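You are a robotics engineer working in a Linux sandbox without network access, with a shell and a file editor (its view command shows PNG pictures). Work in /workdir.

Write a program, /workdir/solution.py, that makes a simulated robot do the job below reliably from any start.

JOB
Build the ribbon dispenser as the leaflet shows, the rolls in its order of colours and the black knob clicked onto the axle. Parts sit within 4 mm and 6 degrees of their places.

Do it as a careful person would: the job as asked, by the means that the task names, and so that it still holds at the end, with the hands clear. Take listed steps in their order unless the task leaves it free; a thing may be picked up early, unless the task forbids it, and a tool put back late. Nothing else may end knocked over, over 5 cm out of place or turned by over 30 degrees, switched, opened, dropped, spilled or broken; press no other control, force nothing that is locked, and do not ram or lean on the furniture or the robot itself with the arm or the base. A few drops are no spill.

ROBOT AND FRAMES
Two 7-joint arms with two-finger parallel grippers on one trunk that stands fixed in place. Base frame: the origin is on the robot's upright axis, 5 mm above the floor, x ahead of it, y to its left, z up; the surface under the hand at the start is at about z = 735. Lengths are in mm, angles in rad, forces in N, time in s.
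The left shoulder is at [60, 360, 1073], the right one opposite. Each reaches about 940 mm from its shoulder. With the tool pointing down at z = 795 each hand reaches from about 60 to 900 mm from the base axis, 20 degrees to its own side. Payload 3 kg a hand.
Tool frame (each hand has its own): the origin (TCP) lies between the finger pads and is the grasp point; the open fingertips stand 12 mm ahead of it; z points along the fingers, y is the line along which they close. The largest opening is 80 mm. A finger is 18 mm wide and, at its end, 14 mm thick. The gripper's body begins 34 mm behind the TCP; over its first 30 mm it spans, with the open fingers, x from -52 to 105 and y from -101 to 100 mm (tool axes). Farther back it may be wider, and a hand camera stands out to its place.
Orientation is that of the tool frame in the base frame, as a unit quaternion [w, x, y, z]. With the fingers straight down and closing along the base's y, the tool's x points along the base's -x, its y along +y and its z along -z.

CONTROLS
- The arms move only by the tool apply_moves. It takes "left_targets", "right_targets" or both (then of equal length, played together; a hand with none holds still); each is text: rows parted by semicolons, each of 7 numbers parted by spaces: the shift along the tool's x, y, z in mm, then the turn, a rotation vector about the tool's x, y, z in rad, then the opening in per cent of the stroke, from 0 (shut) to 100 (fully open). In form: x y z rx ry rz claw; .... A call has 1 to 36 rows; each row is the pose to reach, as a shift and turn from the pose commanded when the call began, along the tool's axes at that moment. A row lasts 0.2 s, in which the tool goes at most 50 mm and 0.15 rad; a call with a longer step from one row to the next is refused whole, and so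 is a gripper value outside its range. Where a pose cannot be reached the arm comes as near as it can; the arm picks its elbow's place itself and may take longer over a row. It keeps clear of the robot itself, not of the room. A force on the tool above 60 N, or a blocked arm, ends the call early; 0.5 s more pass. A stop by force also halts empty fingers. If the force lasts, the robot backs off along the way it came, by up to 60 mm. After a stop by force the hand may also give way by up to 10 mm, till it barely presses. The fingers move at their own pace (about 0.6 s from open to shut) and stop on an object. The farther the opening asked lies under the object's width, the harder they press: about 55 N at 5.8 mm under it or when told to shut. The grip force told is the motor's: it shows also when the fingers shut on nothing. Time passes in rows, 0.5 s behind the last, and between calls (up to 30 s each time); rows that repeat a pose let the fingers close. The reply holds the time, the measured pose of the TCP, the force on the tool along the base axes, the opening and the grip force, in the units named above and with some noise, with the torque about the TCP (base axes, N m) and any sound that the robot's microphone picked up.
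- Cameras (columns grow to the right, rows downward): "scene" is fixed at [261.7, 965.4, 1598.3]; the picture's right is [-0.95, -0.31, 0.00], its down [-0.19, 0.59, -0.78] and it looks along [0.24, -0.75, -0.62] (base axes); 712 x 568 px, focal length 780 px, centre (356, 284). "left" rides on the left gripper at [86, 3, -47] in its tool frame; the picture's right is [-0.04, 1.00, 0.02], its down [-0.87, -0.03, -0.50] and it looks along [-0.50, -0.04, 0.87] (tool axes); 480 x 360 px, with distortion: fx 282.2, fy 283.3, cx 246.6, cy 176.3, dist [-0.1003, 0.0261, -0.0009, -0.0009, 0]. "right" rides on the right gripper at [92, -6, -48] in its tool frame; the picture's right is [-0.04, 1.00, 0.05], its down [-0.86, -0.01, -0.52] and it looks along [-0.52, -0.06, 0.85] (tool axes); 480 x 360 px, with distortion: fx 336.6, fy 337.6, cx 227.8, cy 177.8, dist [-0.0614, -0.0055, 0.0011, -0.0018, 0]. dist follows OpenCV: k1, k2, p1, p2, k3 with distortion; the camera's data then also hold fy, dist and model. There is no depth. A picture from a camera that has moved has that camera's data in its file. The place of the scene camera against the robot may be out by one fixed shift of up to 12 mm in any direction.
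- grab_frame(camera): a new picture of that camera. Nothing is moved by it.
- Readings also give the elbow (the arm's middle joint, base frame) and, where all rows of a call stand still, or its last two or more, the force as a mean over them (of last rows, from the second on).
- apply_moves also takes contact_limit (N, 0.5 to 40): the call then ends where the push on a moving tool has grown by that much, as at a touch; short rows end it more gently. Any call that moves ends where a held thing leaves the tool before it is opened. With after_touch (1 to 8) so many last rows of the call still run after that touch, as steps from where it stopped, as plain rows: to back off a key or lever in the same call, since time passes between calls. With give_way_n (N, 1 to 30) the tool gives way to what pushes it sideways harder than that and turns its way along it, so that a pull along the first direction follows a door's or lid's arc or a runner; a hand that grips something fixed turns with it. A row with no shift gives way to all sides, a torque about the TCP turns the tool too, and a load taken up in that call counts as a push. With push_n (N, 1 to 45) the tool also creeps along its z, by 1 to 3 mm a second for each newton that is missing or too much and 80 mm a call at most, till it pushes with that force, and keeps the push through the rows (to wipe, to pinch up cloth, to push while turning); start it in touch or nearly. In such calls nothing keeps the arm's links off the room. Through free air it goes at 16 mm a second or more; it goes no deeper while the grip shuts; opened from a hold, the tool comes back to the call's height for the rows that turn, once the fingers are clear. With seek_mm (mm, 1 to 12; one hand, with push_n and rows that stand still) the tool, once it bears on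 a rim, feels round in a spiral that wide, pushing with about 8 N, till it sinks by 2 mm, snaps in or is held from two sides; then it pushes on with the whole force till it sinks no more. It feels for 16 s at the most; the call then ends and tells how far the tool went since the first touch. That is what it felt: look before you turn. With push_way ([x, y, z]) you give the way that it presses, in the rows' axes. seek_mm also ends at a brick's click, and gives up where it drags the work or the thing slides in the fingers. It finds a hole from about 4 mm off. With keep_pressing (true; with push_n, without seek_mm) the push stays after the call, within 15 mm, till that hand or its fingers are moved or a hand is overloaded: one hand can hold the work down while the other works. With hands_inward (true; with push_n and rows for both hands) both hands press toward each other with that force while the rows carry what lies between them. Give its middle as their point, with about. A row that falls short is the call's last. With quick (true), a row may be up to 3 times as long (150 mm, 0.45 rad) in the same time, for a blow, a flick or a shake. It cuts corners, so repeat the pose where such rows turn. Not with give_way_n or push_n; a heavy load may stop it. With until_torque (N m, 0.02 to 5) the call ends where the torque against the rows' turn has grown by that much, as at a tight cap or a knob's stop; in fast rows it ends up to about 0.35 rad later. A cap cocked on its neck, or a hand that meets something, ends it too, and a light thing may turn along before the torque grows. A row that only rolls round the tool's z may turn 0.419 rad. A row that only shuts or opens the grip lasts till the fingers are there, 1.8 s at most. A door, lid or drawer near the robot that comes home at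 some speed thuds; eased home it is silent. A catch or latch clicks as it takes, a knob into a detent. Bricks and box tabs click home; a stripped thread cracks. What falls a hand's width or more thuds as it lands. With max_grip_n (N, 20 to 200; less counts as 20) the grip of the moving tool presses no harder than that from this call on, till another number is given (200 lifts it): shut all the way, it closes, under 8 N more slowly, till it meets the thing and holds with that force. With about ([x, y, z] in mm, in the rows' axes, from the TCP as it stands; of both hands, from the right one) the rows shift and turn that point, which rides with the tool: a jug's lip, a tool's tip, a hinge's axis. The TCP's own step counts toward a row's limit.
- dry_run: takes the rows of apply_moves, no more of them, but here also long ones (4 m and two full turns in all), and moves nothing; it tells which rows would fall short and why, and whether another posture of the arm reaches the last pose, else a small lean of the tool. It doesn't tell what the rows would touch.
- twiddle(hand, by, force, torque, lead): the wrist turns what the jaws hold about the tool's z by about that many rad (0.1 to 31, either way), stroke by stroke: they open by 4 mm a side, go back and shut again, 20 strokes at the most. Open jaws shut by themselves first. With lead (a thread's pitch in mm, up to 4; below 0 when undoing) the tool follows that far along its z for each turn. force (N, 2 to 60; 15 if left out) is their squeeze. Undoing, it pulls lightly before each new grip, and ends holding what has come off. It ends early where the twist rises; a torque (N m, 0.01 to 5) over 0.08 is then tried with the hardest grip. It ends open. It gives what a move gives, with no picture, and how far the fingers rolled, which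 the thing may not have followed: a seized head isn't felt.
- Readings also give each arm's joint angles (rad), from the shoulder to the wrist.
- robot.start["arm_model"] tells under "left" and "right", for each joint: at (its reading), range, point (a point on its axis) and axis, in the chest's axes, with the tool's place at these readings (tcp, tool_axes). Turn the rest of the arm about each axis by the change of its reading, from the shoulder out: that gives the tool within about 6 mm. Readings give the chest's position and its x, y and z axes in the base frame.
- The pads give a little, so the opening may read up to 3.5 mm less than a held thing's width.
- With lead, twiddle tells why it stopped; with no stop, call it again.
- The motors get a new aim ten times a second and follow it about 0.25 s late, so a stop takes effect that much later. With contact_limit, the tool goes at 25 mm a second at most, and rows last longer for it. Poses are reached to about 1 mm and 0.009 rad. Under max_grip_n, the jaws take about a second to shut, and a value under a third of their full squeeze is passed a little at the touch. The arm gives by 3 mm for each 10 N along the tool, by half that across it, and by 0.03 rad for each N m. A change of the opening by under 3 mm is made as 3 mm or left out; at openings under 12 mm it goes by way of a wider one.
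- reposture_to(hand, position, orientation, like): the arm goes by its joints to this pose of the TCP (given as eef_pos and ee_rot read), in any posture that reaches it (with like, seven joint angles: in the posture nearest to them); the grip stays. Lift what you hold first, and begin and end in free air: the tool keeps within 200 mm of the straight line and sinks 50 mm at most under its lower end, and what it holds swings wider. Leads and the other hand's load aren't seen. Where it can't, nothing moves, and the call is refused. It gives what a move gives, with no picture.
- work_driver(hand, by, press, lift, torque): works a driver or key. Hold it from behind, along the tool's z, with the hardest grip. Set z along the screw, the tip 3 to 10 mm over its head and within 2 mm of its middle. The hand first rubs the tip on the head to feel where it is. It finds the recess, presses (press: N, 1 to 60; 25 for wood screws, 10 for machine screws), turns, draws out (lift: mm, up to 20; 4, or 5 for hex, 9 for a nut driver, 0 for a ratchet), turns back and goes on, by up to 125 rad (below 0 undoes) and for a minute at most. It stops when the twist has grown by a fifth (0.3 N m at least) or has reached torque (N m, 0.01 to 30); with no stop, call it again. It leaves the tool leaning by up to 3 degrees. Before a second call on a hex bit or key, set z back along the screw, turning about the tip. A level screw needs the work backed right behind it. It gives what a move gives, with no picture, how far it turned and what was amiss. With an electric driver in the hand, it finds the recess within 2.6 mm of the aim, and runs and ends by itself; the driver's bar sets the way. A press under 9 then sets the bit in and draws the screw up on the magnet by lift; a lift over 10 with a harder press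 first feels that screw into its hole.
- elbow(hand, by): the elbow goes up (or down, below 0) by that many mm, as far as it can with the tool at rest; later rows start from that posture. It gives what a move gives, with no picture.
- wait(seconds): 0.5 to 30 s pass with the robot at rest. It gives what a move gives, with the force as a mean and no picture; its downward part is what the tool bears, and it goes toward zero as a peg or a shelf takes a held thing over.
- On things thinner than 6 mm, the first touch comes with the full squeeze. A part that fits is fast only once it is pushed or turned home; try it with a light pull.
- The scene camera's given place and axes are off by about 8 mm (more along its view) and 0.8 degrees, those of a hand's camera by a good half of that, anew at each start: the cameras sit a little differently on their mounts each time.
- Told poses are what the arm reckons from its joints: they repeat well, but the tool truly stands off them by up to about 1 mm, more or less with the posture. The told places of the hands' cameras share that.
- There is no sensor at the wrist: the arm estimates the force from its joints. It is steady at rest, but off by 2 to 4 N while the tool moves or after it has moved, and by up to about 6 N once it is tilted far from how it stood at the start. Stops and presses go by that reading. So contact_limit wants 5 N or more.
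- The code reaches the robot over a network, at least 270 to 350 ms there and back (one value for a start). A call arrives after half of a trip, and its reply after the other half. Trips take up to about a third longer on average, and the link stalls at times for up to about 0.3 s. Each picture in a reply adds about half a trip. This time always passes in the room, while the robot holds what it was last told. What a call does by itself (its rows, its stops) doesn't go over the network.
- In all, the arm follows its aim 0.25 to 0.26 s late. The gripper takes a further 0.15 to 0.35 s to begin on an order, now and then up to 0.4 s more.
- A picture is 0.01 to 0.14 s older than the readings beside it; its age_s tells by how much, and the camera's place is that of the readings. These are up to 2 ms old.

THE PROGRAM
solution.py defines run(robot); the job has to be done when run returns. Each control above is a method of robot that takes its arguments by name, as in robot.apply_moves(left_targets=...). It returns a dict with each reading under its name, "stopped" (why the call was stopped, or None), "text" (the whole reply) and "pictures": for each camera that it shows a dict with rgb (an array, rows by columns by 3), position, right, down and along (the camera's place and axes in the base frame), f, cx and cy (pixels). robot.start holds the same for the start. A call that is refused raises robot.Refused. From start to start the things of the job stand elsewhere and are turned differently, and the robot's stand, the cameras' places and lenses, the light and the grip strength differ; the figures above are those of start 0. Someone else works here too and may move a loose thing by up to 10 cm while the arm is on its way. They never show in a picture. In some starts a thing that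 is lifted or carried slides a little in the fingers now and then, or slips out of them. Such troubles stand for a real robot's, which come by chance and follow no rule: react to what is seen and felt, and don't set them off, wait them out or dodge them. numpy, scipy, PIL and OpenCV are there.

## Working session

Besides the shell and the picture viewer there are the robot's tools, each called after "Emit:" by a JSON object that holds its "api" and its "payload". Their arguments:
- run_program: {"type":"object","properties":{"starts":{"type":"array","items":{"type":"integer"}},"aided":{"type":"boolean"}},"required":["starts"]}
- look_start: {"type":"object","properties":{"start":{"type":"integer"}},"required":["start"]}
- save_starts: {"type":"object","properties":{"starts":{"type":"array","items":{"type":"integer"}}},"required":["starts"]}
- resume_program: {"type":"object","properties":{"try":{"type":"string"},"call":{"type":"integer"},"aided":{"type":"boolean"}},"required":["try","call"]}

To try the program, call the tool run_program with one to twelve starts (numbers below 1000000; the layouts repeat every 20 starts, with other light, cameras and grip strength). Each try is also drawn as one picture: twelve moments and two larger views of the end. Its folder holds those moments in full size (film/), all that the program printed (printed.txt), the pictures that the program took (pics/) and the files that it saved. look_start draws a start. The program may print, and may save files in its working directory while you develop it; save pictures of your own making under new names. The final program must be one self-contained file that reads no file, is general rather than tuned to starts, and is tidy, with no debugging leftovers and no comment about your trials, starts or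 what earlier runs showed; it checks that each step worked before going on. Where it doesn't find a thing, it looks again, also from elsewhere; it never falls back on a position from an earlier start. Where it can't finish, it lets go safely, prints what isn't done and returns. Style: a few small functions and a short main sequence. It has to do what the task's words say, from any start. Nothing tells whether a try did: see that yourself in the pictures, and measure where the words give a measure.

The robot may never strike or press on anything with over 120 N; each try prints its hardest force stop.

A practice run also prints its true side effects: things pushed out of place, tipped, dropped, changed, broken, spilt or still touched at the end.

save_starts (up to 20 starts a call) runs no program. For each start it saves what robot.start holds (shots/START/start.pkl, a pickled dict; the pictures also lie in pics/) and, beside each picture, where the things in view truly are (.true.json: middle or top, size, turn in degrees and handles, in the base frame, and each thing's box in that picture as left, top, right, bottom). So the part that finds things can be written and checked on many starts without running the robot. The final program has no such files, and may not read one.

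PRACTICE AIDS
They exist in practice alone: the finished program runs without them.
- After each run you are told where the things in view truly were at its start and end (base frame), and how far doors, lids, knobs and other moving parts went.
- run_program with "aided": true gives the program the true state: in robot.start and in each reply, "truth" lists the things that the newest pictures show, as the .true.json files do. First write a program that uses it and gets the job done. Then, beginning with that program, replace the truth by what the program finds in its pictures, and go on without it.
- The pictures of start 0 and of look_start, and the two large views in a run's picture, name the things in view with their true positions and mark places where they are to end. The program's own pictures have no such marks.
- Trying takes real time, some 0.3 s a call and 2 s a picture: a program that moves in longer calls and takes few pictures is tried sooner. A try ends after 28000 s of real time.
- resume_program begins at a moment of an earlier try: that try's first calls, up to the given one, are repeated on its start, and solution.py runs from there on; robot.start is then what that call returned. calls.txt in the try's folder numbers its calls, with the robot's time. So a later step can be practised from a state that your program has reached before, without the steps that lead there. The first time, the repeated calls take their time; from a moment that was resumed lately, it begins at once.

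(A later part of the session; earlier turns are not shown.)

```bash
cd /workdir && wc -l src/*.py dev/debug.py && cat src/10_geom.py src/20_shape.py src/25_kit.py
```

```text
   71 src/10_geom.py
  158 src/20_shape.py
  104 src/25_kit.py
  159 src/30_view.py
  166 src/35_fit.py
  130 src/40_parts.py
  129 src/50_arm.py
  157 src/55_bench.py
  138 src/60_survey.py
  101 src/65_track.py
  132 src/70_plan.py
  144 src/80_hand.py
  201 src/90_steps.py
   97 dev/debug.py
 1887 total
import collections
import contextlib
import copy
import functools
import itertools

import cv2
import numpy as np
from scipy.linalg import block_diag
from scipy.optimize import linear_sum_assignment
from scipy.spatial import ConvexHull
from scipy.spatial.transform import Rotation

# ---------------------------------------------------------------- poses (4 x 4, mm)

X, Y, Z = np.eye(3)
SAME = np.eye(4)


def unit(v):
    return v / (np.linalg.norm(v, axis=-1, keepdims=True) + 1e-12)


def frame(axes=np.eye(3), origin=(0, 0, 0)):
    pose = np.eye(4)
    pose[:3, :3], pose[:3, 3] = axes, origin
    return pose


def shift(x=0.0, y=0.0, z=0.0):
    return frame(origin=(x, y, z))


def turn(axis, degrees):
    return frame(Rotation.from_rotvec(axis * np.radians(degrees)).as_matrix())


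def inv(pose):
    return np.linalg.inv(pose)


def carry(pose, points):
    return np.asarray(points) @ pose[:3, :3].T + pose[:3, 3]


def twist(six):
    """The pose for a shift and a rotation vector."""
    return frame(Rotation.from_rotvec(six[3:]).as_matrix(), six[:3])


def between(a, b):
    """The shift and rotation vector that lead from a to b, in a's axes."""
    step = inv(a) @ b
    return np.r_[step[:3, 3], Rotation.from_matrix(step[:3, :3]).as_rotvec()]


def gap(a, b):
    """How far two poses are apart, in mm and in degrees."""
    step = between(a, b)
    return np.linalg.norm(step[:3]), np.degrees(np.linalg.norm(step[3:]))


def heading(v):
    return np.degrees(np.arctan2(v[..., 1], v[..., 0]))


def aimed(yaw, lean=0.0):
    """The tool pointing down with its camera looking toward yaw, then leant so that the camera rises."""
    return turn(Z, yaw) @ turn(Y, lean + 180)


# ---------------------------------------------------------------- shapes

EDGE_STEP = 2.0
WOOD, PLAIN, BLACK, STEEL, RIBBON = range(5)
END, SIDE = (1, 0), (0, 1)


class Solid:
    """A convex piece: its corners, its face planes, and rows for points along its edges.

    An edge row holds a point, the edge's direction, the normals of the two faces that meet
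    there, a radius and a material. With a radius it stands for the side line of a cylinder.
    """

    def __init__(self, corners, edges=None, material=WOOD):
        self.corners = np.array(corners, float)
        hull = ConvexHull(self.corners)
        self.planes = np.unique(hull.equations.round(4), axis=0)
        edges = np.reshape(list(self.creases(hull)) if edges is None else edges, (-1, 13))
        self.edges = np.c_[edges, np.full(len(edges), material)]

    def creases(self, hull):
        normals = hull.equations[:, :3]
        for i, neighbours in enumerate(hull.neighbors):
            for j in neighbours:
                if i < j and normals[i] @ normals[j] < 0.85:
                    a, b = self.corners[np.intersect1d(hull.simplices[i], hull.simplices[j])]
                    for point in spaced(a, b):
                        yield np.r_[point, unit(b - a), normals[i], normals[j], 0]


def spaced(a, b, most=200):
    return np.linspace(a, b, min(round(np.linalg.norm(b - a) / EDGE_STEP), most) + 1)[1:-1]


def box(xs, ys, zs):
    return Solid(list(itertools.product(xs, ys, zs)))


def rim(centre, radius, facing, faces=(END, SIDE)):
    """Edge rows of a circle; the normals of its two faces are given along the axis and outward."""
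    across = np.roll(facing, 1)
    rows = []
    for angle in np.linspace(0, 2 * np.pi, int(np.clip(3 * radius, 16, 48)), endpoint=False):
        out = np.cos(angle) * across + np.sin(angle) * np.cross(facing, across)
        normals = unit(np.array(faces) @ [facing, out])
        rows.append(np.r_[centre + radius * out, np.cross(facing, out), normals.ravel(), 0])
    return rows


def cylinder(axis, start, end, radius, tapers=((0, 0), (0, 0)), material=WOOD):
    """A cylinder on one of the axes; each taper is a length and the radius that it takes off."""
    corners, edges, full = [], [], []
    for at, way, (length, less) in zip((start, end), (-1, 1), tapers):
        full.append(axis * (at - way * length))
        slope = (less, length) if less and material != WOOD else SIDE
        shoulder = rim(full[-1], radius, axis * way, (slope, SIDE))
        edges += rim(axis * at, radius - less, axis * way, (END, slope)) + shoulder * (slope != SIDE)
        corners += shoulder
    sides = [np.r_[point, axis, axis, -axis, side * radius] for side in (-1, 1) for point in spaced(*full, 18)]
    return Solid([row[:3] for row in corners + edges], edges + sides, material)


def bore(centre, axis, half_length, radius):
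    return [row for way in (-1, 1) for row in rim(centre + way * half_length * axis, radius, way * axis, (END, END))]


def spots(xs, ys, zs, normal, material):
    """Rows for points on a surface: where, which way it faces, and what it should look like."""
    return [np.r_[point, normal, material] for point in itertools.product(xs, ys, zs)]


class Shape:
    """Solids joined into one rigid part, with the holes and coloured spots by which it is known."""

    def __init__(self, solids, holes=(), patches=()):
        self.planes = [solid.planes for solid in solids]
        self.corners = np.vstack([solid.corners for solid in solids])
        self.breaks = np.cumsum([len(solid.corners) for solid in solids])
        self.spots = np.reshape(patches, (-1, 7))
        edges = np.vstack([solid.edges for solid in solids])
        point, one, other = edges[:, :3], 0.2 * edges[:, 6:9], 0.2 * edges[:, 9:12]
        joined = np.any([self.depth(point + a - 0.5 * b) > 0 for a, b in ((one, other), (other, one))], axis=0)
        self.edges = np.vstack([edges[~joined | (edges[:, 12] != 0)], *[np.r_[row, WOOD] for row in holes]])
        self.clarity = 1 - 0.35 * np.mean(np.isin(self.edges[:, 13], (STEEL, PLAIN)))

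    def scaled(self, factor):
        new = copy.copy(self)
        new.planes = [planes * [1, 1, 1, factor] for planes in self.planes]
        new.corners, new.edges, new.spots = self.corners * factor, self.edges.copy(), self.spots.copy()
        new.edges[:, [0, 1, 2, 12]] *= factor
        new.spots[:, :3] *= factor
        return new

    def samples(self, count):
        return np.float32(self.edges[np.linspace(0, len(self.edges) - 1, count).astype(int)])

    def depth(self, points):
        """How deep points lie inside the shape; below 0 outside."""
        return np.max([-(points @ planes[:, :3].T + planes[:, 3]).max(-1) for planes in self.planes], axis=0)

    def hides(self, eye, points):
        """Which points the shape hides from an eye."""
        hidden = np.zeros(len(points), bool)
        for planes in self.planes:
            slope = (points - eye) @ planes[:, :3].T + 1e-9
            crossing = -(planes[:, :3] @ eye + planes[:, 3] + 0.2) / slope
            enter = np.where(slope < 0, crossing, 0).max(1, initial=0)
            hidden |= enter < np.where(slope > 0, crossing, 1).min(1, initial=1)
        return hidden


def outline(edges, eye):
    """Where edge rows lie as seen from an eye (or a stack of eyes), and which show; creases do in wood only."""
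    point, along, radius = edges[:, :3], edges[:, 3:6], edges[:, 12:13]
    one, other = (eye @ normal.T - (point * normal).sum(1) for normal in (edges[:, 6:9], edges[:, 9:12]))
    if radius.any():
        out = eye[..., None, :] - point - along * one[..., None]
        ratio = radius / np.sqrt(np.einsum("...i,...i", out, out)[..., None] + 1e-6)
        point = point + ratio * (out * ratio + np.cross(along, out) * np.sqrt(np.maximum(1 - ratio ** 2, 0)))
    return point, (np.maximum(one, other) >= 0) & ((edges[:, 13] == WOOD) | (one * other <= 0))


class Body:
    """A shape at a pose; with a holder (an arm or another body) it moves along with that."""

    def __init__(self, shape, pose=SAME, holder=None):
        self.shape, self.holder = shape, holder
        self.pose, self.support, self.score = pose, 0, 0

    @property
    def pose(self):
        return self.holder.pose @ self.offset if self.holder else self.offset

    @pose.setter
    def pose(self, pose):
        self.offset = inv(self.holder.pose) @ pose if self.holder else pose

    @property
    def held(self):
        return isinstance(self.holder, Arm)

    @property
    def corners(self):
        return carry(self.pose, self.shape.corners)

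    def pass_to(self, holder):
        pose, self.holder = self.pose, holder
        self.pose = pose

    def depth(self, points):
        return self.shape.depth(carry(inv(self.pose), points))

    def hides(self, eye, points):
        back = inv(self.pose)
        return self.shape.hides(carry(back, eye), carry(back, points))


# ---------------------------------------------------------------- the kit, in mm at its nominal size
# In the dispenser's frame x runs along the axle toward its head, the lettered front is at -y.

HUES = {"red": 357, "orange": 24, "yellow": 49, "green": 135, "blue": 218, "purple": 272}
PITCH, SLOT_X, AXLE_Z, FLOOR_Z, BOARD_Z, CHEEK_HEIGHT = 26.07, 85.8, 36.2, 9.0, 5.4, 72.0
SHEET = shift(y=-96, z=4.7) @ turn(X, 61.2)
BOTH = (-1, 1)
FINGERTIP = 12.0


def cradle(y, z):
    """The two sloped rails and the pointed dividers that hold a row of rolls."""
    half = 3 * PITCH
    slope = ((8.6, 0), (21.4, 13.4), (29.9, 13.4), (29.9, 0))
    blade = ((-1.95, 0), (1.95, 0), (-1.95, 17), (1.95, 17), (0, 20.8))
    rails = [Solid([(e * (half + 1.9), y + side * a, z + b) for e in BOTH for a, b in slope]) for side in BOTH]
    return rails + [Solid([(x + a, y + e * 17.1, z + b) for e in BOTH for a, b in blade])
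                    for x in np.linspace(-half, half, 7)]


def base_shape():
    solids = [box((-110, 110), (-56, 40), (0, FLOOR_Z))] + cradle(0, FLOOR_Z)
    for e in BOTH:
        solids.append(box((e * 91.3, e * 99.4), (-35.8, 35.8), (FLOOR_Z, 21.1)))
        solids += [box((e * 80.5, e * 91.3), (side * 28.6, side * 35.8), (FLOOR_Z, 21.1)) for side in BOTH]
    return Shape(solids, (), spots((-100, -35, 35, 100), (-48, 30), [9], Z, WOOD)
                 + spots((-70, 0, 70), (-68, 54), [9], Z, PLAIN) + spots((-124, 124), (-30, 15), [9], Z, PLAIN))


def board_shape(fittings):
    lips = [box((-120, 120), (e * 136, e * 140.2), (BOARD_Z, 9.1)) for e in BOTH]
    return Shape([box((-120, 120), (-140.2, 140.2), (0, BOARD_Z))] + lips + fittings, (),
                 spots((-105, 105), (-120, 0, 120), [BOARD_Z], Z, WOOD) + spots((-140, 140), (-100, 100), [0], Z, PLAIN))


def roll_board_shape():
    return board_shape(cradle(60.2, BOARD_Z) + cradle(-55, BOARD_Z))


def parts_board_shape():
    fittings = []
    for e in BOTH:
        for x in (-49.8, 30.2):
            fittings += [box((x + e * 5.5, x + e * 14), (49, 121.5), (BOARD_Z, 17.5)),
                         box((x - 5.5, x + 5.5), (85.2 + e * 28.6, 85.2 + e * 36.2), (BOARD_Z, 17.5))]
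        for ys, top in (((-115.5, -75.5), 13.7), ((-36, -4), 14.5), ((-31, -24.7), 19.6), ((-15.3, -9), 19.6)):
            fittings.append(box((e * 56, e * 64), ys, (BOARD_Z, top)))
    return board_shape(fittings)


def leaflet_shape():
    sheet = Solid(carry(SHEET, box((-210, 210), (0, 297), (-2, 0)).corners))
    prints = [(-148, 192, WOOD), (125, 53, WOOD), (180, 53, WOOD), (152, 72, WOOD), (45, 55, WOOD), (-164, 64, BLACK),
              (50, 25, PLAIN), (150, 25, PLAIN), (-150, 235, PLAIN), (50, 128, PLAIN), (150, 285, PLAIN)]
    return Shape([sheet], (), [np.r_[carry(SHEET, (u, v, 0)), SHEET[:3, 2], look] for u, v, look in prints])


def cheek_shape():
    solids = [box((-4.9, 4.9), (-27.9, 27.9), (-36, 36)), cylinder(Z, 36, 47, 3, ((0, 0), (2.5, 1.3)))]
    faces = [row for e in BOTH for row in spots([e * 5], (-20, 20), (-15, 28), e * X, WOOD)]
    return Shape(solids, bore((AXLE_Z - FLOOR_Z - 36) * Z, X, 4.9, 4.75), faces + spots([0], (-20, 20), [36], Z, WOOD))


def roll_shape(colour):
    ring = [carry(turn(X, angle), Z) for angle in range(0, 360, 45)]
    ribbon = [np.r_[24 * out + 4 * e * X, out, RIBBON + colour] for out in ring for e in BOTH]
    faces = [np.r_[16 * out + 10 * e * X, e * X, RIBBON + colour] for out in ring[::2] for e in BOTH]
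    flanges = [cylinder(X, x - 0.8, x + 0.8, 25, material=PLAIN) for x in (-9.1, 9.1)]
    return Shape([cylinder(X, -9, 9, 23.8)] + flanges, bore(0 * X, X, 10, 8.9), ribbon + faces)


def axle_shape():
    solids = [cylinder(X, -105, 90, 4, ((4, 2.2), (0, 0)), STEEL), cylinder(X, 90, 105, 11, ((0, 0), (1.5, 1.5)))]
    return Shape(solids, (), spots(np.linspace(-98, 82, 9), [0], [0], 0 * Z, STEEL)
                 + spots((95, 100), (-5, 5), [0], 0 * Z, WOOD))


def knob_shape():
    solids = [cylinder(X, -8.5, 8.5, 10.8, ((2.7, 2.7), (0, 0)), BLACK)]
    return Shape(solids, rim(8.5 * X, 4.6, X, (END, END)), spots((-3, 3), (-4, 4), (-4, 4), 0 * Z, BLACK))


def rail_shape():
    holes = [row for e in BOTH for row in bore(e * SLOT_X * X, Z, 5.9, 3.8)]
    return Shape([box((-100, 100), (-10.9, 10.9), (-5.9, 5.9))], holes,
                 spots((-95, -60, -20, 20, 60, 95), (-5, 5), [0], 0 * Z, WOOD))


@functools.lru_cache(maxsize=None)
def hand_shape(opening, margin=0):
    """The gripper in its tool frame: the fingers and, with a little to spare, body, wrist and camera."""
    inner, wide, thick, tip = opening / 2 - margin, 9.5 + margin, 14 + 2 * margin, FINGERTIP + margin
    end = list(itertools.product(((wide, -9), (wide, tip - 2.5), (wide - 3, tip)), (0, thick)))
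    shank = ((7, -9), (thick, -9), (7, -36), (thick + 12, -28), (thick + 12, -36))
    solids = [box((-22, 22), (-105, 105), (-110, -32)), box((-56, -22), (-20, 20), (-88, -41)),
              box((-48, 48), (-48, 48), (-230, -105))]
    for e in BOTH:
        solids.append(Solid([(side * x, e * (inner + y), z) for side in BOTH for (x, z), y in end]))
        solids.append(Solid([(side * (wide + 1), e * (inner + y), z) for side in BOTH for y, z in shank]))
    if not margin:
        solids += [box((72, 110), (-22, 22), (-85, -46)), box((22, 72), (-8, 8), (-100, -70))]
    return Shape(solids)
```

```bash
cd /workdir && cat src/40_parts.py src/50_arm.py
```

```text
# ---------------------------------------------------------------- parts and how they can be held

PLAY = 13.0
SPINS = [turn(X, angle) for angle in range(0, 360, 15)]
HALF_TURN = turn(Z, 180)


@functools.lru_cache(maxsize=None)
def hand_points(width):
    """Points on the gripper as it closes on a thing of this width; the corners come first."""
    wide, shut = hand_shape(width + PLAY), hand_shape(width)
    lattice = np.mgrid[-52.5:111:4.5, -103.5:104:4.5, -59.2:12:4.5].reshape(3, -1).T
    skin = lattice[np.abs(wide.depth(lattice) - 2.25) < 2.25]
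    return np.float32(np.vstack([wide.corners, wide.edges[::3, :3], shut.edges[shut.edges[:, 2] > 9, :3], skin]))


def grasps(width, points, yaws, leans):
    """Tool poses in a part's frame, with the width to close on and a cost that prefers the first points."""
    return [(shift(*point) @ aimed(yaw, lean), width, 0.7 * rank)
            for (rank, point), yaw, lean in itertools.product(enumerate(points), yaws, leans)]


class Fixture(Body):
    """One of the large things that stand level on the table."""

    rests, leeway, round = (SAME,), LEVEL, False

    def __init__(self, name, shape, guess):
        super().__init__(shape, shift(*guess))
        self.name = name


class Part(Body):
    """A part of the kit.

    rests: the ways it can lie, the usual one first. twins: the turns that leave it looking the same.
    tipping: how far it may be tilted when it is let go. seat: its pose in the dispenser.
    way_in and lead: along which direction of the dispenser it is put in, and from how far off.
    entry: the poses, against the seat, through which it gets there. watched: along which directions
    the other hand looks at it before that. landmark: the point of it that shows best.
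    needs_snap: it has yet to click home. done: it has been seen in its place.
    """

    rests, leeway, twins, tipping, way_in, lead = (SAME,), LOOSE, (SAME,), 0, -Z, 0
    watched, landmark, needs_snap, done = (), np.zeros(3), False, False

    def __init__(self, name, shape, scale, holds, seat=(0, 0, 0)):
        super().__init__(shape.scaled(scale))
        self.name, self.seat, self.lead = name, shift(*np.multiply(seat, scale)), self.lead * scale
        self.entry = [shift(*(-short * self.way_in)) for short in (self.lead, -1)]
        self.points, self.round = np.float32(self.shape.edges[:, :3]), len(self.twins) >= len(SPINS)
        holds = [(frame(pose[:3, :3], scale * pose[:3, 3]), round(scale * width), cost) for pose, width, cost in holds]
        self.grasps = [g for g in holds if self.shape.depth(carry(g[0], hand_points(g[1] + 4))).max() < -1]

    def settle(self):
        """Take out a tilt that is too small to tell, and the meaningless spin of a round part."""
        axes = self.pose[:3, :3]
        upright = axes[:, np.argmax(np.abs(axes[2]))]
        tilt = np.cross(upright, Z) * np.sign(upright[2])
        if np.ptp(np.cross(tilt, self.corners)[:, 2]) < 4:
            axes = Rotation.from_rotvec(tilt).as_matrix() @ axes
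        if self.round and abs(axes[2, 0]) < 0.99:
            level = unit(np.cross(Z, axes[:, 0]))
            axes = np.c_[axes[:, 0], level, np.cross(axes[:, 0], level)]
        self.pose = frame(axes, self.pose[:3, 3])


class Base(Part):
    leeway = LEVEL

    def __init__(self, scale):
        holds = grasps(59.8, [(0, 0, z) for z in (23, 25, 27)], (0, 180), range(-30, 31, 15))
        super().__init__("base", base_shape(), scale, holds)


class Cheek(Part):
    """It is laid against the end divider, dipped in with one corner, pushed to the slot's end and set upright."""

    rests, twins, lead, watched = (SAME, turn(Y, 90), turn(X, 90)), (SAME, HALF_TURN), 23, [(X, -X)]

    def __init__(self, scale, end):
        holds = (grasps(9.8, [(0, 0, 22), (0, -14, 24), (0, 14, 24)], (-90, 90), range(-45, 46, 15))
                 + grasps(55.8, [(0, 0, 22), (-10, 0, 20), (10, 0, 20)], (0, 180), range(-60, 61, 15)))
        seat = (end * SLOT_X, 0, FLOOR_Z + CHEEK_HEIGHT / 2)
        super().__init__("left cheek" if end < 0 else "right cheek", cheek_shape(), scale, holds, seat)
        corner = shift(0, 27.9 * scale, -36 * scale)
        steps = ((0.7, -2.5, 23, 6), (0.7, -2.5, 17, 6), (-1.9, -2.5, 15, 6), (-1.9, -2.5, 8.5, 6),
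                 (-1.9, 1.7, 8.5, 6), (-1.9, 1.7, 7.5, 0), (-1.3, 1.1, -1, 0))
        self.entry = [shift(end * x, y, z * scale) @ corner @ turn(X, -tilt) @ inv(corner) for x, y, z, tilt in steps]


class Roll(Part):
    rests, twins, tipping, lead = (SAME, turn(Y, 90)), SPINS + [HALF_TURN @ spin for spin in SPINS], 8, 30

    def __init__(self, scale, colour, pocket):
        leans = (-43, -35, -25, -17, -10, 0, 10, 17, 25, 35, 43)
        holds = grasps(50, [(0, 0, 4), (0, 0, 7), (-6, 0, 4), (6, 0, 4)], [0], leans)
        seat = ((pocket - 2.5) * PITCH, 0, AXLE_Z)
        super().__init__(list(HUES)[colour] + " roll", roll_shape(colour), scale, holds, seat)


class Axle(Part):
    twins, way_in, lead, watched, landmark = SPINS, -X, 206, [(Y, -Y), (-Z,)], 95 * X

    def __init__(self, scale):
        holds = (grasps(22, [(98, 0, z) for z in (0, 2, 4, 6)], (0, 180), (-25, -12, 0, 15, 25, 40))
                 + grasps(8, [(x, 0, z) for z in (3, 6, 8) for x in (10, 40, 70, -20)], (0, 180), (-20, 0, 20)))
        super().__init__("axle", axle_shape(), scale, holds, (0.7, 0, AXLE_Z))


class Knob(Part):
    rests, twins, tipping, way_in, lead = (turn(Y, 90), SAME, turn(Y, -90)), SPINS, 17, X, 22
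    watched, needs_snap = [(-X - Y, -X + Y)], True

    def __init__(self, scale):
        points = [(-4, 0, 3), (-4, 0, 5), (-7.5, 0, 0), (-7.5, 0, 4.5), (7.5, 0, 3)]
        holds = grasps(22, points, (0, 180), (-75, -60, -52, -42, -25, 0, 25, 35, 45, 65, 90))
        super().__init__("knob", knob_shape(), scale, holds, (-100.2, 0, AXLE_Z))


class Rail(Part):
    rests, twins, lead = (SAME, turn(X, 90)), (SAME, HALF_TURN, turn(X, 180), turn(Y, 180)), 20
    watched = [(Y, -Y)]

    def __init__(self, scale):
        points = [(x, 0, z) for z in (3, 6, 9) for x in (0, -25, 25, -55, 55, -88, 88)]
        holds = grasps(21.8, points, [0], (0, -20, 20))
        super().__init__("rail", rail_shape(), scale, holds, (0, 0, FLOOR_Z + CHEEK_HEIGHT + 5.9))


# ---------------------------------------------------------------- arms

STROKE = 80.0
ROW_MM, ROW_DEGREES, MOST_ROWS = 42.0, 7.5, 23
HAND_EXTREMES = np.array([(x, y, z, 1) for x, y in ((110, 0), (-60, 0), (0, 103), (0, -103)) for z in (-35, -230)])


class Trouble(Exception):
    """A step did not work."""


class Arm:
    def __init__(self, robot, side):
        self.robot, self.side = robot, side
        self.sign = 1 if side == "left" else -1
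        chest = frame(np.transpose(robot.start["chest axes"]), robot.start["chest position"])
        self.shoulder = carry(chest, [60, 360 * self.sign, 0])
        self.home = shift(450, 380 * self.sign, 1100) @ aimed(0, 5)
        self.snaps = 0
        self.read(robot.start)
        self.aim, self.aim_known, self.opening = self.pose, False, STROKE
        self.missed, self.posture, self.outermost = [], None, 520
        self.camera = Camera(inv(self.pose) @ told_pose(robot.start["pictures"][side]))

    def read(self, reply):
        w, x, y, z = reply[self.side + "_ee_rot"]
        self.pose = frame(Rotation.from_quat([x, y, z, w]).as_matrix(), reply[self.side + "_eef_pos"])
        self.width = reply[self.side + "_grip_width"]
        self.joints, self.reply = reply[self.side + "_joint angles"], reply
        self.snaps += "snap" in reply.get("text", "")

    def hand(self, margin=0):
        return Body(hand_shape(round(self.width), margin), self.pose)

    def wrist(self, poses):
        """The wrist's place, its bearing from the shoulder, and its roll off the middle of its range."""
        across, closing, along, place = np.moveaxis(poses[..., :3, :], -1, 0)
        flange = place - 207 * along
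        forearm = unit((flange - self.shoulder) * [1, 1, 0]) - 0.45 * Z
        offset = unit(np.cross(along, np.cross(forearm, along)))
        roll = np.degrees(np.arctan2(-(offset * closing).sum(-1), -(offset * across).sum(-1))) + 45 * self.sign
        return flange - 88 * offset, heading(forearm), (roll + 180) % 360 - 180

    def underside(self, poses):
        """The lowest point of the wrist's housing, which dips as the axis of its joint tilts."""
        place = self.wrist(poses)[0]
        axis = unit(np.cross(poses[..., :3, 2], place - poses[..., :3, 3]))
        return place - (72 + 75 * np.abs(axis[..., 2:])) * Z

    def strain(self, poses):
        """How awkward poses are for this arm; infinite where they are out of its reach."""
        place, _, roll = self.wrist(poses)
        distance = np.linalg.norm(place - self.shoulder, axis=-1)
        strain = 3 * ramp(distance, 660, 718) + 3 * ramp(distance, 310, 235) + 3 * ramp(np.abs(roll), 100, 160)
        beyond = (distance > 718) | (distance < 235) | (np.abs(roll) > 160)
        beyond |= (self.sign * poses[..., 1, :] @ HAND_EXTREMES.T).max(-1) > self.outermost
        for missed in self.missed:
            beyond |= np.all(np.linalg.norm(poses - missed, axis=-2) < [0.15, 0.15, 0.15, 40], axis=-1)
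        return np.where(beyond, np.inf, strain)

    def coordinates(self, pose):
        """Place, swing and spin of a pose; straight lines in these keep the wrist within its range."""
        axis = np.cross(-Z, pose[:3, 2])
        swing = unit(axis) * np.arctan2(np.linalg.norm(axis), -pose[2, 2])
        spin = heading(Rotation.from_rotvec(-swing).apply(-pose[:3, 0]))
        _, bearing, roll = self.wrist(pose)
        spin += 360 * round((bearing + roll - 45 * self.sign - spin) / 360)
        return np.r_[pose[:3, 3], swing, spin]

    def way(self, targets, stride):
        """Poses, a row apart, that lead through the targets."""
        poses, stops = [], [self.coordinates(pose) for pose in (self.aim, *targets)]
        for a, b in zip(stops, stops[1:]):
            degrees = np.degrees(np.linalg.norm((b - a)[3:6])) + abs((b - a)[6])
            count = int(max(np.linalg.norm((b - a)[:3]) / ROW_MM, degrees / ROW_DEGREES) / stride) + 1
            poses += [twist(c[:6]) @ aimed(c[6]) for c in np.linspace(a, b, count + 1)[1:]]
        return poses

    def rows(self, poses):
        rows = np.array([[*between(self.aim, pose), 100 * self.opening / STROKE] for pose in poses])
        for before, spin in zip(rows[:, 3:6], rows[1:, 3:6]):
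            if np.linalg.norm(spin - before) > np.pi:
                spin -= 2 * np.pi * unit(spin)
        return {self.side + "_targets": "; ".join(" ".join("%.5f" % v for v in row) for row in rows)}

    def reaches(self, *targets):
        try:
            return "every row is in reach" in self.robot.dry_run(**self.rows(self.way(targets, 7)))["text"]
        except self.robot.Refused:
            return False

    def send(self, poses, **options):
        """Play rows; true if all of them ran."""
        self.read(self.robot.apply_moves(**self.rows(poses), **options))
        whole = not self.reply["stopped"] and "out of reach" not in self.reply["text"]
        if whole and "push_n" not in options:
            self.aim = poses[-1]
        elif "on the row's line" in self.reply["text"]:
            line = [a @ twist(t * between(a, b)) for a, b in zip([self.aim, *poses], poses) for t in np.linspace(0, 1, 99)]
            self.aim, self.aim_known = min(line, key=lambda pose: sum(gap(pose, self.pose))), False
        else:
            self.aim, self.aim_known = self.pose, False
        return whole

    def move(self, *targets, stride=1.0, **options):
        poses = self.way(targets, stride)
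        return all(self.send(poses[i:i + MOST_ROWS], **options) for i in range(0, len(poses), MOST_ROWS))

    def go(self, *targets, **options):
        self.move(*targets, **options)
        if max(gap(targets[-1], self.pose)) > 3.5:
            raise Trouble(f"the {self.side} arm did not get to its aim")

    def grip(self, opening):
        self.opening = float(np.clip(opening, 0, STROKE))
        self.send([self.aim] * 2)

    def relax(self):
        """Go home by the joints, if the elbow has wandered or a stop has left the commanded pose in doubt."""
        self.posture = self.posture or list(self.joints)
        if not self.aim_known or np.abs(np.subtract(self.joints, self.posture)).max() > 0.35:
            orientation = np.roll(Rotation.from_matrix(self.home[:3, :3]).as_quat(), 1).tolist()
            with contextlib.suppress(self.robot.Refused):
                self.read(self.robot.reposture_to(hand=self.side, position=self.home[:3, 3].tolist(),
                                                  orientation=orientation, like=self.posture))
                self.aim_known = not self.reply["stopped"]
                self.aim = self.home if self.aim_known else self.pose
```

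```bash
cd /workdir && cat src/55_bench.py src/60_survey.py src/65_track.py
```

```text
# ---------------------------------------------------------------- moving about over the table

MIDDLE = np.array([680.0, 0.0, 735.0])
HEADROOM = 112.0


class Relief:
    """The height of the things on the table, on a grid of 1 mm."""

    corner, size = np.array([150, -900]), np.array([1200, 1800])

    def __init__(self, bodies, floor):
        self.heights = np.full(self.size, floor, np.float32)
        for body in bodies:
            for planes, corners in zip(body.shape.planes, np.split(body.corners, body.shape.breaks)):
                self.add(planes @ inv(body.pose), corners[:, :2] - self.corner)

    def add(self, planes, corners):
        (x0, y0), (x1, y1) = np.clip([corners.min(0), corners.max(0) + 1], 0, self.size).astype(int)
        cells = np.moveaxis(np.mgrid[x0:x1, y0:y1], 0, 2) + self.corner
        slope = planes[:, 2] + 1e-9
        crossing = -(cells @ planes[:, :2].T + planes[:, 3]) / slope
        top, bottom = crossing[..., slope > 0].min(2), crossing[..., slope < 0].max(2)
        self.heights[x0:x1, y0:y1] = np.maximum(self.heights[x0:x1, y0:y1], top * (top > bottom))

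    def grown(self, margin):
        new = copy.copy(self)
        new.heights = (cv2.dilate if margin > 0 else cv2.erode)(self.heights, np.ones([2 * abs(margin) + 1] * 2))
        return new

    def roomy(self):
        return self.grown(3)

    def wide(self):
        return self.grown(10)

    def vast(self):
        return self.grown(70)

    def lean(self):
        return self.grown(-3)

    def gaps(self, poses, points):
        """How high points are above the relief, for each of many poses."""
        x, y, z = (np.float32(poses[:, k, :3]) @ points.T + np.float32(poses[:, k, 3:]) for k in range(3))
        cells = [np.clip(v + (0.5 - c), 0, n - 1).astype(np.int32) for v, c, n in zip((x, y), self.corner, self.size)]
        return z - self.heights[tuple(cells)]

    def misfit(self, poses, shape, slack):
        """By how much more than the slack a shape would float above the relief or, below 0, be sunk in it."""
        points = np.vstack([shape.samples(50)[:, :3], shape.samples(9)[:, :3] / 4])
        sunk = np.minimum(self.lean.gaps(poses, points).min(1) + slack, 0)
        return sunk + np.maximum(self.roomy.gaps(poses, points).min(1) - slack - 40, 0)

    def clears(self, poses, points, least=0.0):
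        clear = np.ones(len(poses), bool)
        for some in np.split(points, range(84, len(points), 400)):
            clear[clear] = self.gaps(poses[clear], some).min(1) >= least
        return clear


class Bench:
    """The two arms and what is known of the things before them."""

    def __init__(self, robot):
        self.robot = robot
        self.arms = self.left, self.right = Arm(robot, "left"), Arm(robot, "right")
        self.things, self.table = [], MIDDLE[2]

    def other(self, arm):
        return self.right if arm is self.left else self.left

    def load(self, arm):
        return next((thing for thing in self.things if thing.holder is arm), None)

    def besides(self, *bodies):
        return [thing for thing in self.things if thing not in bodies and thing.holder not in filter(None, bodies)]

    def relief(self, part):
        return Relief(self.besides(part), self.table)

    def airspace(self, arm):
        """What an arm has to stay above on its way: the level of all parts, the leaflet, the other hand."""
        tall = [thing for thing in self.besides(self.load(arm)) if thing.corners[:, 2].max() > self.table + HEADROOM]
        return Relief(tall + [self.other(arm).hand()], self.table + HEADROOM).grown(22)

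    def bulk(self, arm):
        """Points on an arm's hand and on what it holds."""
        part = self.load(arm)
        points = hand_shape(STROKE).edges[::8, :3]
        return np.float32(np.vstack([points, carry(part.offset, part.points[::3])]) if part else points)

    def above(self, pose, height=130):
        return shift(z=max(0, self.table + height - pose[2, 3])) @ pose

    def travel(self, arm, target, *onward):
        """Take an arm up, across and down to a pose, provided that it can also go on from there."""
        for way in itertools.islice(self.routes(arm, target), 3):
            if arm.reaches(*way, *onward):
                return arm.go(*way)
        arm.missed += [target, *onward]
        raise Trouble(f"the {arm.side} arm found no way")

    def routes(self, arm, target):
        """The lowest clear way to a pose, then ways that swing nearer to the robot."""
        airspace, bulk = self.airspace(arm), self.bulk(arm)
        for back in (0, 120, 240):
            for height in (130, 160, 200, 260, 340):
                up, over = self.above(arm.aim, height), self.above(target, height)
                way = [up, *[shift(-back * ramp(pose[0, 3], 350, 750)) @ pose for pose in (up, over) if back], over]
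                if airspace.clears(np.array(arm.way(way, 0.5)[len(arm.way([up], 0.5)):]), bulk).all():
                    yield way + [target]
                    break

    def park(self, *arms):
        for arm in arms:
            if gap(arm.aim, arm.home)[0] > 5:
                arm.move(*next(self.routes(arm, arm.home), [self.above(arm.aim, 300)]))
                if arm.pose[2, 3] > self.table + HEADROOM + 70:
                    arm.relax()

    def picture(self, arm):
        picture = self.robot.grab_frame(camera=arm.side)["pictures"][arm.side]
        return View(picture, arm.camera, [arm.hand(3), self.other(arm).hand(3)])

    def look(self, arm, point, directions, distance=170, past=()):
        """Take a picture of a point, as nearly as can be along one of the directions and past the given bodies."""
        turns = [aimed(yaw, lean) for yaw in range(0, 360, 15) for lean in (-40, -28, -15, 0, 15, 30)]
        aims = [inv(shift(*carry(arm.camera.mount, np.array([0, -0.1, 1]) * (distance + more))))
                for more in (0, 40, 90, 150, 250)]
        poses = (shift(*point) @ np.array(turns)[:, None] @ np.array(aims)).reshape(-1, 4, 4)
        sights = point - (poses @ arm.camera.mount)[:, :3, 3]
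        cost = (arm.strain(poses) + np.linalg.norm(sights, axis=1) / 60
                + 3 * np.arccos(0.999 * (unit(sights) @ unit(np.array(directions)).T).max(1))
                + 10 * sum(body.hides(point, point - sights) for body in past)
                + 20 * ramp(arm.sign * (poses[:, 1] - self.other(arm).pose[1]) @ [0, 0, -180, 1], 280, 200))
        cost[~self.airspace(arm).clears(poses, self.bulk(arm), 5)] = np.inf
        for choice in np.argsort(cost)[:min(6, np.isfinite(cost).sum())]:
            with contextlib.suppress(Trouble):
                self.travel(arm, poses[choice])
                return self.picture(arm)
        raise Trouble(f"the {arm.side} arm found no place to look from")

    def look_around(self, arm, point, yaws, distance, past=(), slant=27):
        """Pictures of a point from several sides; the yaws count from the arm's bearing to it."""
        self.park(self.other(arm))
        bearing = heading(point - arm.shoulder)
        return [self.look(arm, point, [aimed(bearing + yaw, -slant)[:3, 2]], distance, past) for yaw in yaws]

    def nearest(self, point):
        return min(self.arms, key=lambda arm: np.linalg.norm(point - arm.shoulder) + 1000 * bool(self.load(arm)))


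# ---------------------------------------------------------------- finding things

OVERVIEWS = ((450, 380, 1100, 5), (640, 380, 1060, 10), (640, 110, 1060, 10), (560, 60, 1060, -25), (450, 110, 1100, 5))
ELBOW_ROOM, GIVING_WAY = 290, 0.6
PRINTED_ROLLS = np.linspace([(26.5, 208.5, 0), (26.5, 77.5, 0)], [(70.8, 198.7, 0), (71, 66.5, 0)], 6)


def sweep(bench, aside=0):
    """Pictures of the whole table from high above."""
    views = []
    bench.park(*bench.arms)
    for arm in bench.arms:
        for x, y, z, lean in () if bench.load(arm) else OVERVIEWS:
            arm.go(shift(x - aside / 2, y * arm.sign, z) @ aimed(arm.sign * aside * (y - 200) / 600, lean))
            views.append(bench.picture(arm))
        arm.go(arm.home)
    return views


def find(bench, body, views, radius, rests=(SAME,), heights=(0, 6, 6, 12)):
    """Search the views for a body within a radius of where it was thought to be; true if the match is sound."""
    count, random = int(np.clip(0.7 * radius ** 2 * len(rests), 3000, 150000)), np.random.default_rng(0)
    ground, before = Relief(bench.besides(body), bench.table + min(heights)), body.pose
    seeds = np.array(rests)[random.integers(len(rests), size=count)]
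    seeds[:, :3, :3] = Rotation.from_rotvec(random.uniform(0, 2 * np.pi, (count, 1)) * Z).as_matrix() @ seeds[:, :3, :3]
    seeds[:, :2, 3] = before[:2, 3] + random.uniform(-radius, radius, (count, 2))
    seeds[:, 2, 3] = bench.table + random.choice(heights, count) - (seeds[:, 2, :3] @ body.shape.corners.T).min(1)
    seeds[:, 2, 3] -= ground.misfit(seeds, body.shape, 11)
    for view in views:
        view.explain(bench.besides(body))
    locate(body, seeds, views, body.leeway, bench.things, ground)
    sound = body.support + body.score > 0.82 and body.support * body.score > 0.14
    log("find", body, sound, radius, views)
    if not sound:
        body.pose = before
    elif body not in bench.things:
        bench.things.append(body)
    return sound


def find_fixture(bench, body, views, heights=(0,)):
    """Find one of the large things, looking again from elsewhere if need be."""
    for aside in (0, 60, 120):
        if find(bench, body, sweep(bench, aside) if aside else views, 300 + aside, heights=heights):
            return body
    raise Trouble(f"the {body.name} was not found")


def measure_base(bench, views):
    """Find the base and the leaflet; the base tells the table's height, the kit's size and the cameras' errors."""
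    scale = 0.96
    rough = find_fixture(bench, Fixture("base", base_shape().scaled(scale), MIDDLE), views, range(-15, 25))
    bench.table, centre = rough.pose[2, 3], rough.pose[:3, 3]
    bench.leaflet = Fixture("leaflet", leaflet_shape(), MIDDLE + 300 * X)
    find_fixture(bench, bench.leaflet, views[3::5], (-12, -6, 0, 6))
    views = [view for view in views if view.shows(centre)]
    for arm in bench.arms:
        views += bench.look_around(arm, centre, (-90, -30, 30, 90), 170, slant=42)
        views += bench.look_around(arm, centre, (80, 0, -80), 170, slant=15)
    scale *= calibrate(rough, views)
    with contextlib.suppress(Trouble):
        rough.pose = shift(z=feel_height(bench, rough.pose @ shift(0, -44 * scale, FLOOR_Z * scale))) @ rough.pose
        scale *= fit({rough: GROUNDED}, views, reaches=(4, 3, 3, 2, 2), calibrate=True)
    bench.base = bench.things[0] = Base(scale)
    bench.base.pose, bench.table, bench.scale = rough.pose, rough.pose[2, 3], scale


def feel_height(bench, spot):
    """How much higher than it was seen a level spot lies, from a light touch of the shut fingers."""
    arm = bench.nearest(spot[:3, 3])
    tool = min((spot @ shift(z=FINGERTIP) @ aimed(yaw) for yaw in (-90, 90)), key=arm.strain)
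    bench.park(bench.other(arm))
    hover(bench, arm, tool)
    arm.opening = 0
    arm.move(shift(z=8) @ tool, stride=0.4)
    arm.move(shift(z=-8) @ tool, stride=0.03, contact_limit=6)
    rise = arm.pose[2, 3] - tool[2, 3] - GIVING_WAY
    arm.move(bench.above(tool))
    arm.opening = STROKE
    log("felt", rise)
    if abs(rise) > 4.5:
        raise Trouble("the base was not felt where it was seen")
    return rise


def survey(bench):
    """Find the things on the table; returns the parts in the order in which the leaflet adds them."""
    views = sweep(bench)
    measure_base(bench, views)
    scale = bench.scale
    bench.boards = [find_fixture(bench, Fixture("board", shape.scaled(scale), MIDDLE + 300 * side * Y), views)
                    for shape, side in ((roll_board_shape(), 1), (parts_board_shape(), -1))]
    for arm in bench.arms:
        arm.outermost = max(arm.outermost, *[arm.sign * board.pose[1, 3] + ELBOW_ROOM for board in bench.boards])
    rolls = [Roll(scale, colour, pocket) for pocket, colour in enumerate(read_leaflet(bench, views))]
    cheeks, rest = [Cheek(scale, end) for end in BOTH], [Axle(scale), Knob(scale), Rail(scale)]
    for board, parts in zip(bench.boards, (rolls, rest[::-1] + cheeks)):
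        find_on_board(bench, board, parts, views)
    return cheeks + rolls[::-1] + rest


def find_on_board(bench, board, parts, views):
    centre = board.pose[:3, 3]
    views = [view for view in views if view.shows(centre)][:2]
    for yaws in ((-60, 0, 60), (-110, -30, 30, 110)):
        missing = [part for part in parts if part not in bench.things]
        close = bench.look_around(bench.nearest(centre), centre, yaws, 290) if missing else []
        for part in missing:
            part.holder, part.offset = board, SAME
            if find(bench, part, close + views, 230, part.rests[:1]):
                part.settle()


def read_leaflet(bench, views):
    """The colours of the rolls from left to right, once two close pictures agree on them."""
    fit({bench.leaflet: LOOSE}, views)
    orders = []
    for arm, slant in itertools.chain(zip(bench.arms, (0, 0)), zip(bench.arms, (0.4, -0.4))):
        sheet = bench.leaflet.pose @ SHEET
        bench.park(bench.other(arm))
        view = bench.look(arm, carry(sheet, (50, 160, 0)), [slant * sheet[:3, 0] - sheet[:3, 2]], 270)
        orders.append(printed_order(view, sheet))
        if orders.count(orders[-1]) > 1:
            return orders[-1]
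    raise Trouble("the leaflet's order of colours could not be read")


def printed_order(view, sheet):
    readings = []
    for du, dv in itertools.product(range(-3, 4), (-2, 0, 2)):
        pixels = np.float32(view.project(carry(sheet @ shift(du, dv), PRINTED_ROLLS)))
        hue = cv2.cvtColor(cv2.remap(view.image, pixels, None, cv2.INTER_LINEAR), cv2.COLOR_RGB2HSV)[..., 0]
        misfit = np.transpose([np.minimum(hue_match(hue, name), 60).sum(1) for name in HUES])
        pockets, colours = linear_sum_assignment(misfit)
        readings.append((misfit[pockets, colours].sum(), list(colours)))
    return min(readings)[1]


# ---------------------------------------------------------------- keeping track of parts

# By how much a body may have moved: lying, along the room's axes; held, along the tool's.
NUDGED, PUSHED = (3, 3, 0.02, 2e-4, 2e-4, 0.03), (10, 10, 0.02, 2e-4, 2e-4, 0.1)
FIRM, SLID = (0.15, 0.15, 0.15, 0.003, 0.003, 0.003), (6, 0.5, 10, 0.02, 0.25, 0.02)


def follow(bench, body, views):
    """Fit a body near its supposed pose, or farther off if that is clearly better; false if it does not show."""
    before = body.pose
    pivot, near, far = (body.holder.pose, FIRM, SLID) if body.held else (shift(*before[:3, 3]), NUDGED, PUSHED)
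    axes, origin = np.split((inv(before) @ pivot)[:3], [3], axis=1)
    about_pivot = np.block([[axes, np.cross(origin, axes, axis=0)], [0 * axes, axes]])
    moves = np.array([twist(six) for six in np.random.default_rng(0).normal(0, far, (1000, 6))])
    locate(body, pivot @ moves @ inv(pivot) @ before, views, about_pivot * far, bench.things)
    trials = [(0.55 if body is bench.base else 0.4, before), (body.support - 0.1 if body.support > 0.6 else 0, body.pose)]
    body.pose = before
    fit({body: about_pivot * near}, views, bench.things)
    log("   follow", body, trials[1][0], between(before, trials[1][1]))
    borne_out, pose = max(*trials, (body.support, body.pose), key=lambda trial: trial[0])
    body.pose = before @ twist(between(before, pose) * [1, 1, 1, not body.round, 1, 1])
    return borne_out > trials[0][0]


def at_seat(bench, part, short):
    """The pose of a part that is so many mm short of its seat."""
    return bench.base.pose @ shift(*(-short * part.way_in)) @ part.seat


def shortfall(bench, part):
    return -between(at_seat(bench, part, 0), part.pose)[:3] @ part.way_in


def entered(bench, part):
    short = shortfall(bench, part)
    return part is not bench.base and abs(short) < part.lead and gap(at_seat(bench, part, short), part.pose)[0] < 10


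def inspect(bench, part):
    """Look whether a part sits in its place, or else how far short of it; false if it is not in the dispenser."""
    shorts = np.unique(np.maximum(shortfall(bench, part) + np.arange(-16, 17, 4), 0))
    point, trials = carry(at_seat(bench, part, np.median(shorts)), part.landmark), []
    part.pass_to(bench.base)
    views = bench.look_around(bench.nearest(point), point, (-40, 40), 170, bench.besides(part))
    if not follow(bench, bench.base, views):
        raise Trouble("the base is not where it was seen")
    for short, leeway, favour in [(0, np.diag(FIRM) * 2, 0.1), *[(short, LOOSE / 4, 0) for short in shorts]]:
        part.pose = at_seat(bench, part, short)
        fit({part: leeway}, views, bench.things, (4, 3, 2, 2))
        trials.append((part.support + favour - max(short - shorts[0], 0) / 200, part.pose))
    borne_out, part.pose = max(trials, key=lambda trial: trial[0])
    off = between(part.seat, part.offset) * [1, 1, 1, not part.round, 1, 1]
    log("check", part, bench.base.support, off, [round(float(t[0]), 2) for t in trials], views)
    seated = borne_out > 0.55 and np.linalg.norm(off[:3]) < 3.5 and np.degrees(np.linalg.norm(off[3:])) < 5.5
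    part.offset, part.done = part.seat if seated else part.offset, seated and not part.needs_snap
    return borne_out > 0.55


def seek(bench, part):
    """Find a part anew: where it was thought to be first, then farther and farther off."""
    def pictures(yaws, distance):
        spot = np.r_[carry(part.pose, part.landmark)[:2], bench.table + 25]
        return bench.look_around(bench.nearest(spot), spot, yaws, distance)

    part.pass_to(None)
    for radius in (0, 150, 300, 600):
        if radius:
            views = sweep(bench, radius / 8) if radius > 200 else pictures((-75, 0, 75), 290)
        if not radius or find(bench, part, views, radius, part.rests):
            if find(bench, part, pictures((-50, 50), 180), 25, part.rests):
                if isinstance(part, Knob) and hole_is_behind(bench, part):
                    part.pose = part.pose @ HALF_TURN
                return part.settle()
    raise Trouble(f"the {part.name} was not found")


def hole_is_behind(bench, knob):
    """Look at one end of the knob; true if its hole is at the other end than supposed."""
    axis, centre = knob.pose[:3, 0], knob.pose[:3, 3]
    view = bench.look(bench.nearest(centre), centre, [e * axis - 1.1 * Z for e in BOTH], past=bench.besides(knob))
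    end = np.sign((view.pose[:3, 3] - centre) @ axis)
    rings = [carry(knob.pose @ spin, bench.scale * np.array([(8.5 * end, 2, 0), (8.5 * end, 7, 0)])) for spin in SPINS]
    middle, around = view.image.mean(2)[view.index(view.project(rings))].T
    log("   hole", end, unit(view.pose[:3, 3] - centre) @ axis, middle.min() / np.median(around))
    return (middle.min() < 0.6 * np.median(around)) != (end > 0)


def find_again(bench, part):
    if not part.held and not (entered(bench, part) and inspect(bench, part)):
        seek(bench, part)


def take_stock(bench):
    """Look over the whole table, and find anew whatever is no longer where it was."""
    views = sweep(bench)
    for thing in bench.things:
        if not thing.held and thing is not bench.base and support(thing, views, bench.things) < 0.3:
            with contextlib.suppress(Trouble):
                find_again(bench, thing) if isinstance(thing, Part) else find_fixture(bench, thing, views)
```

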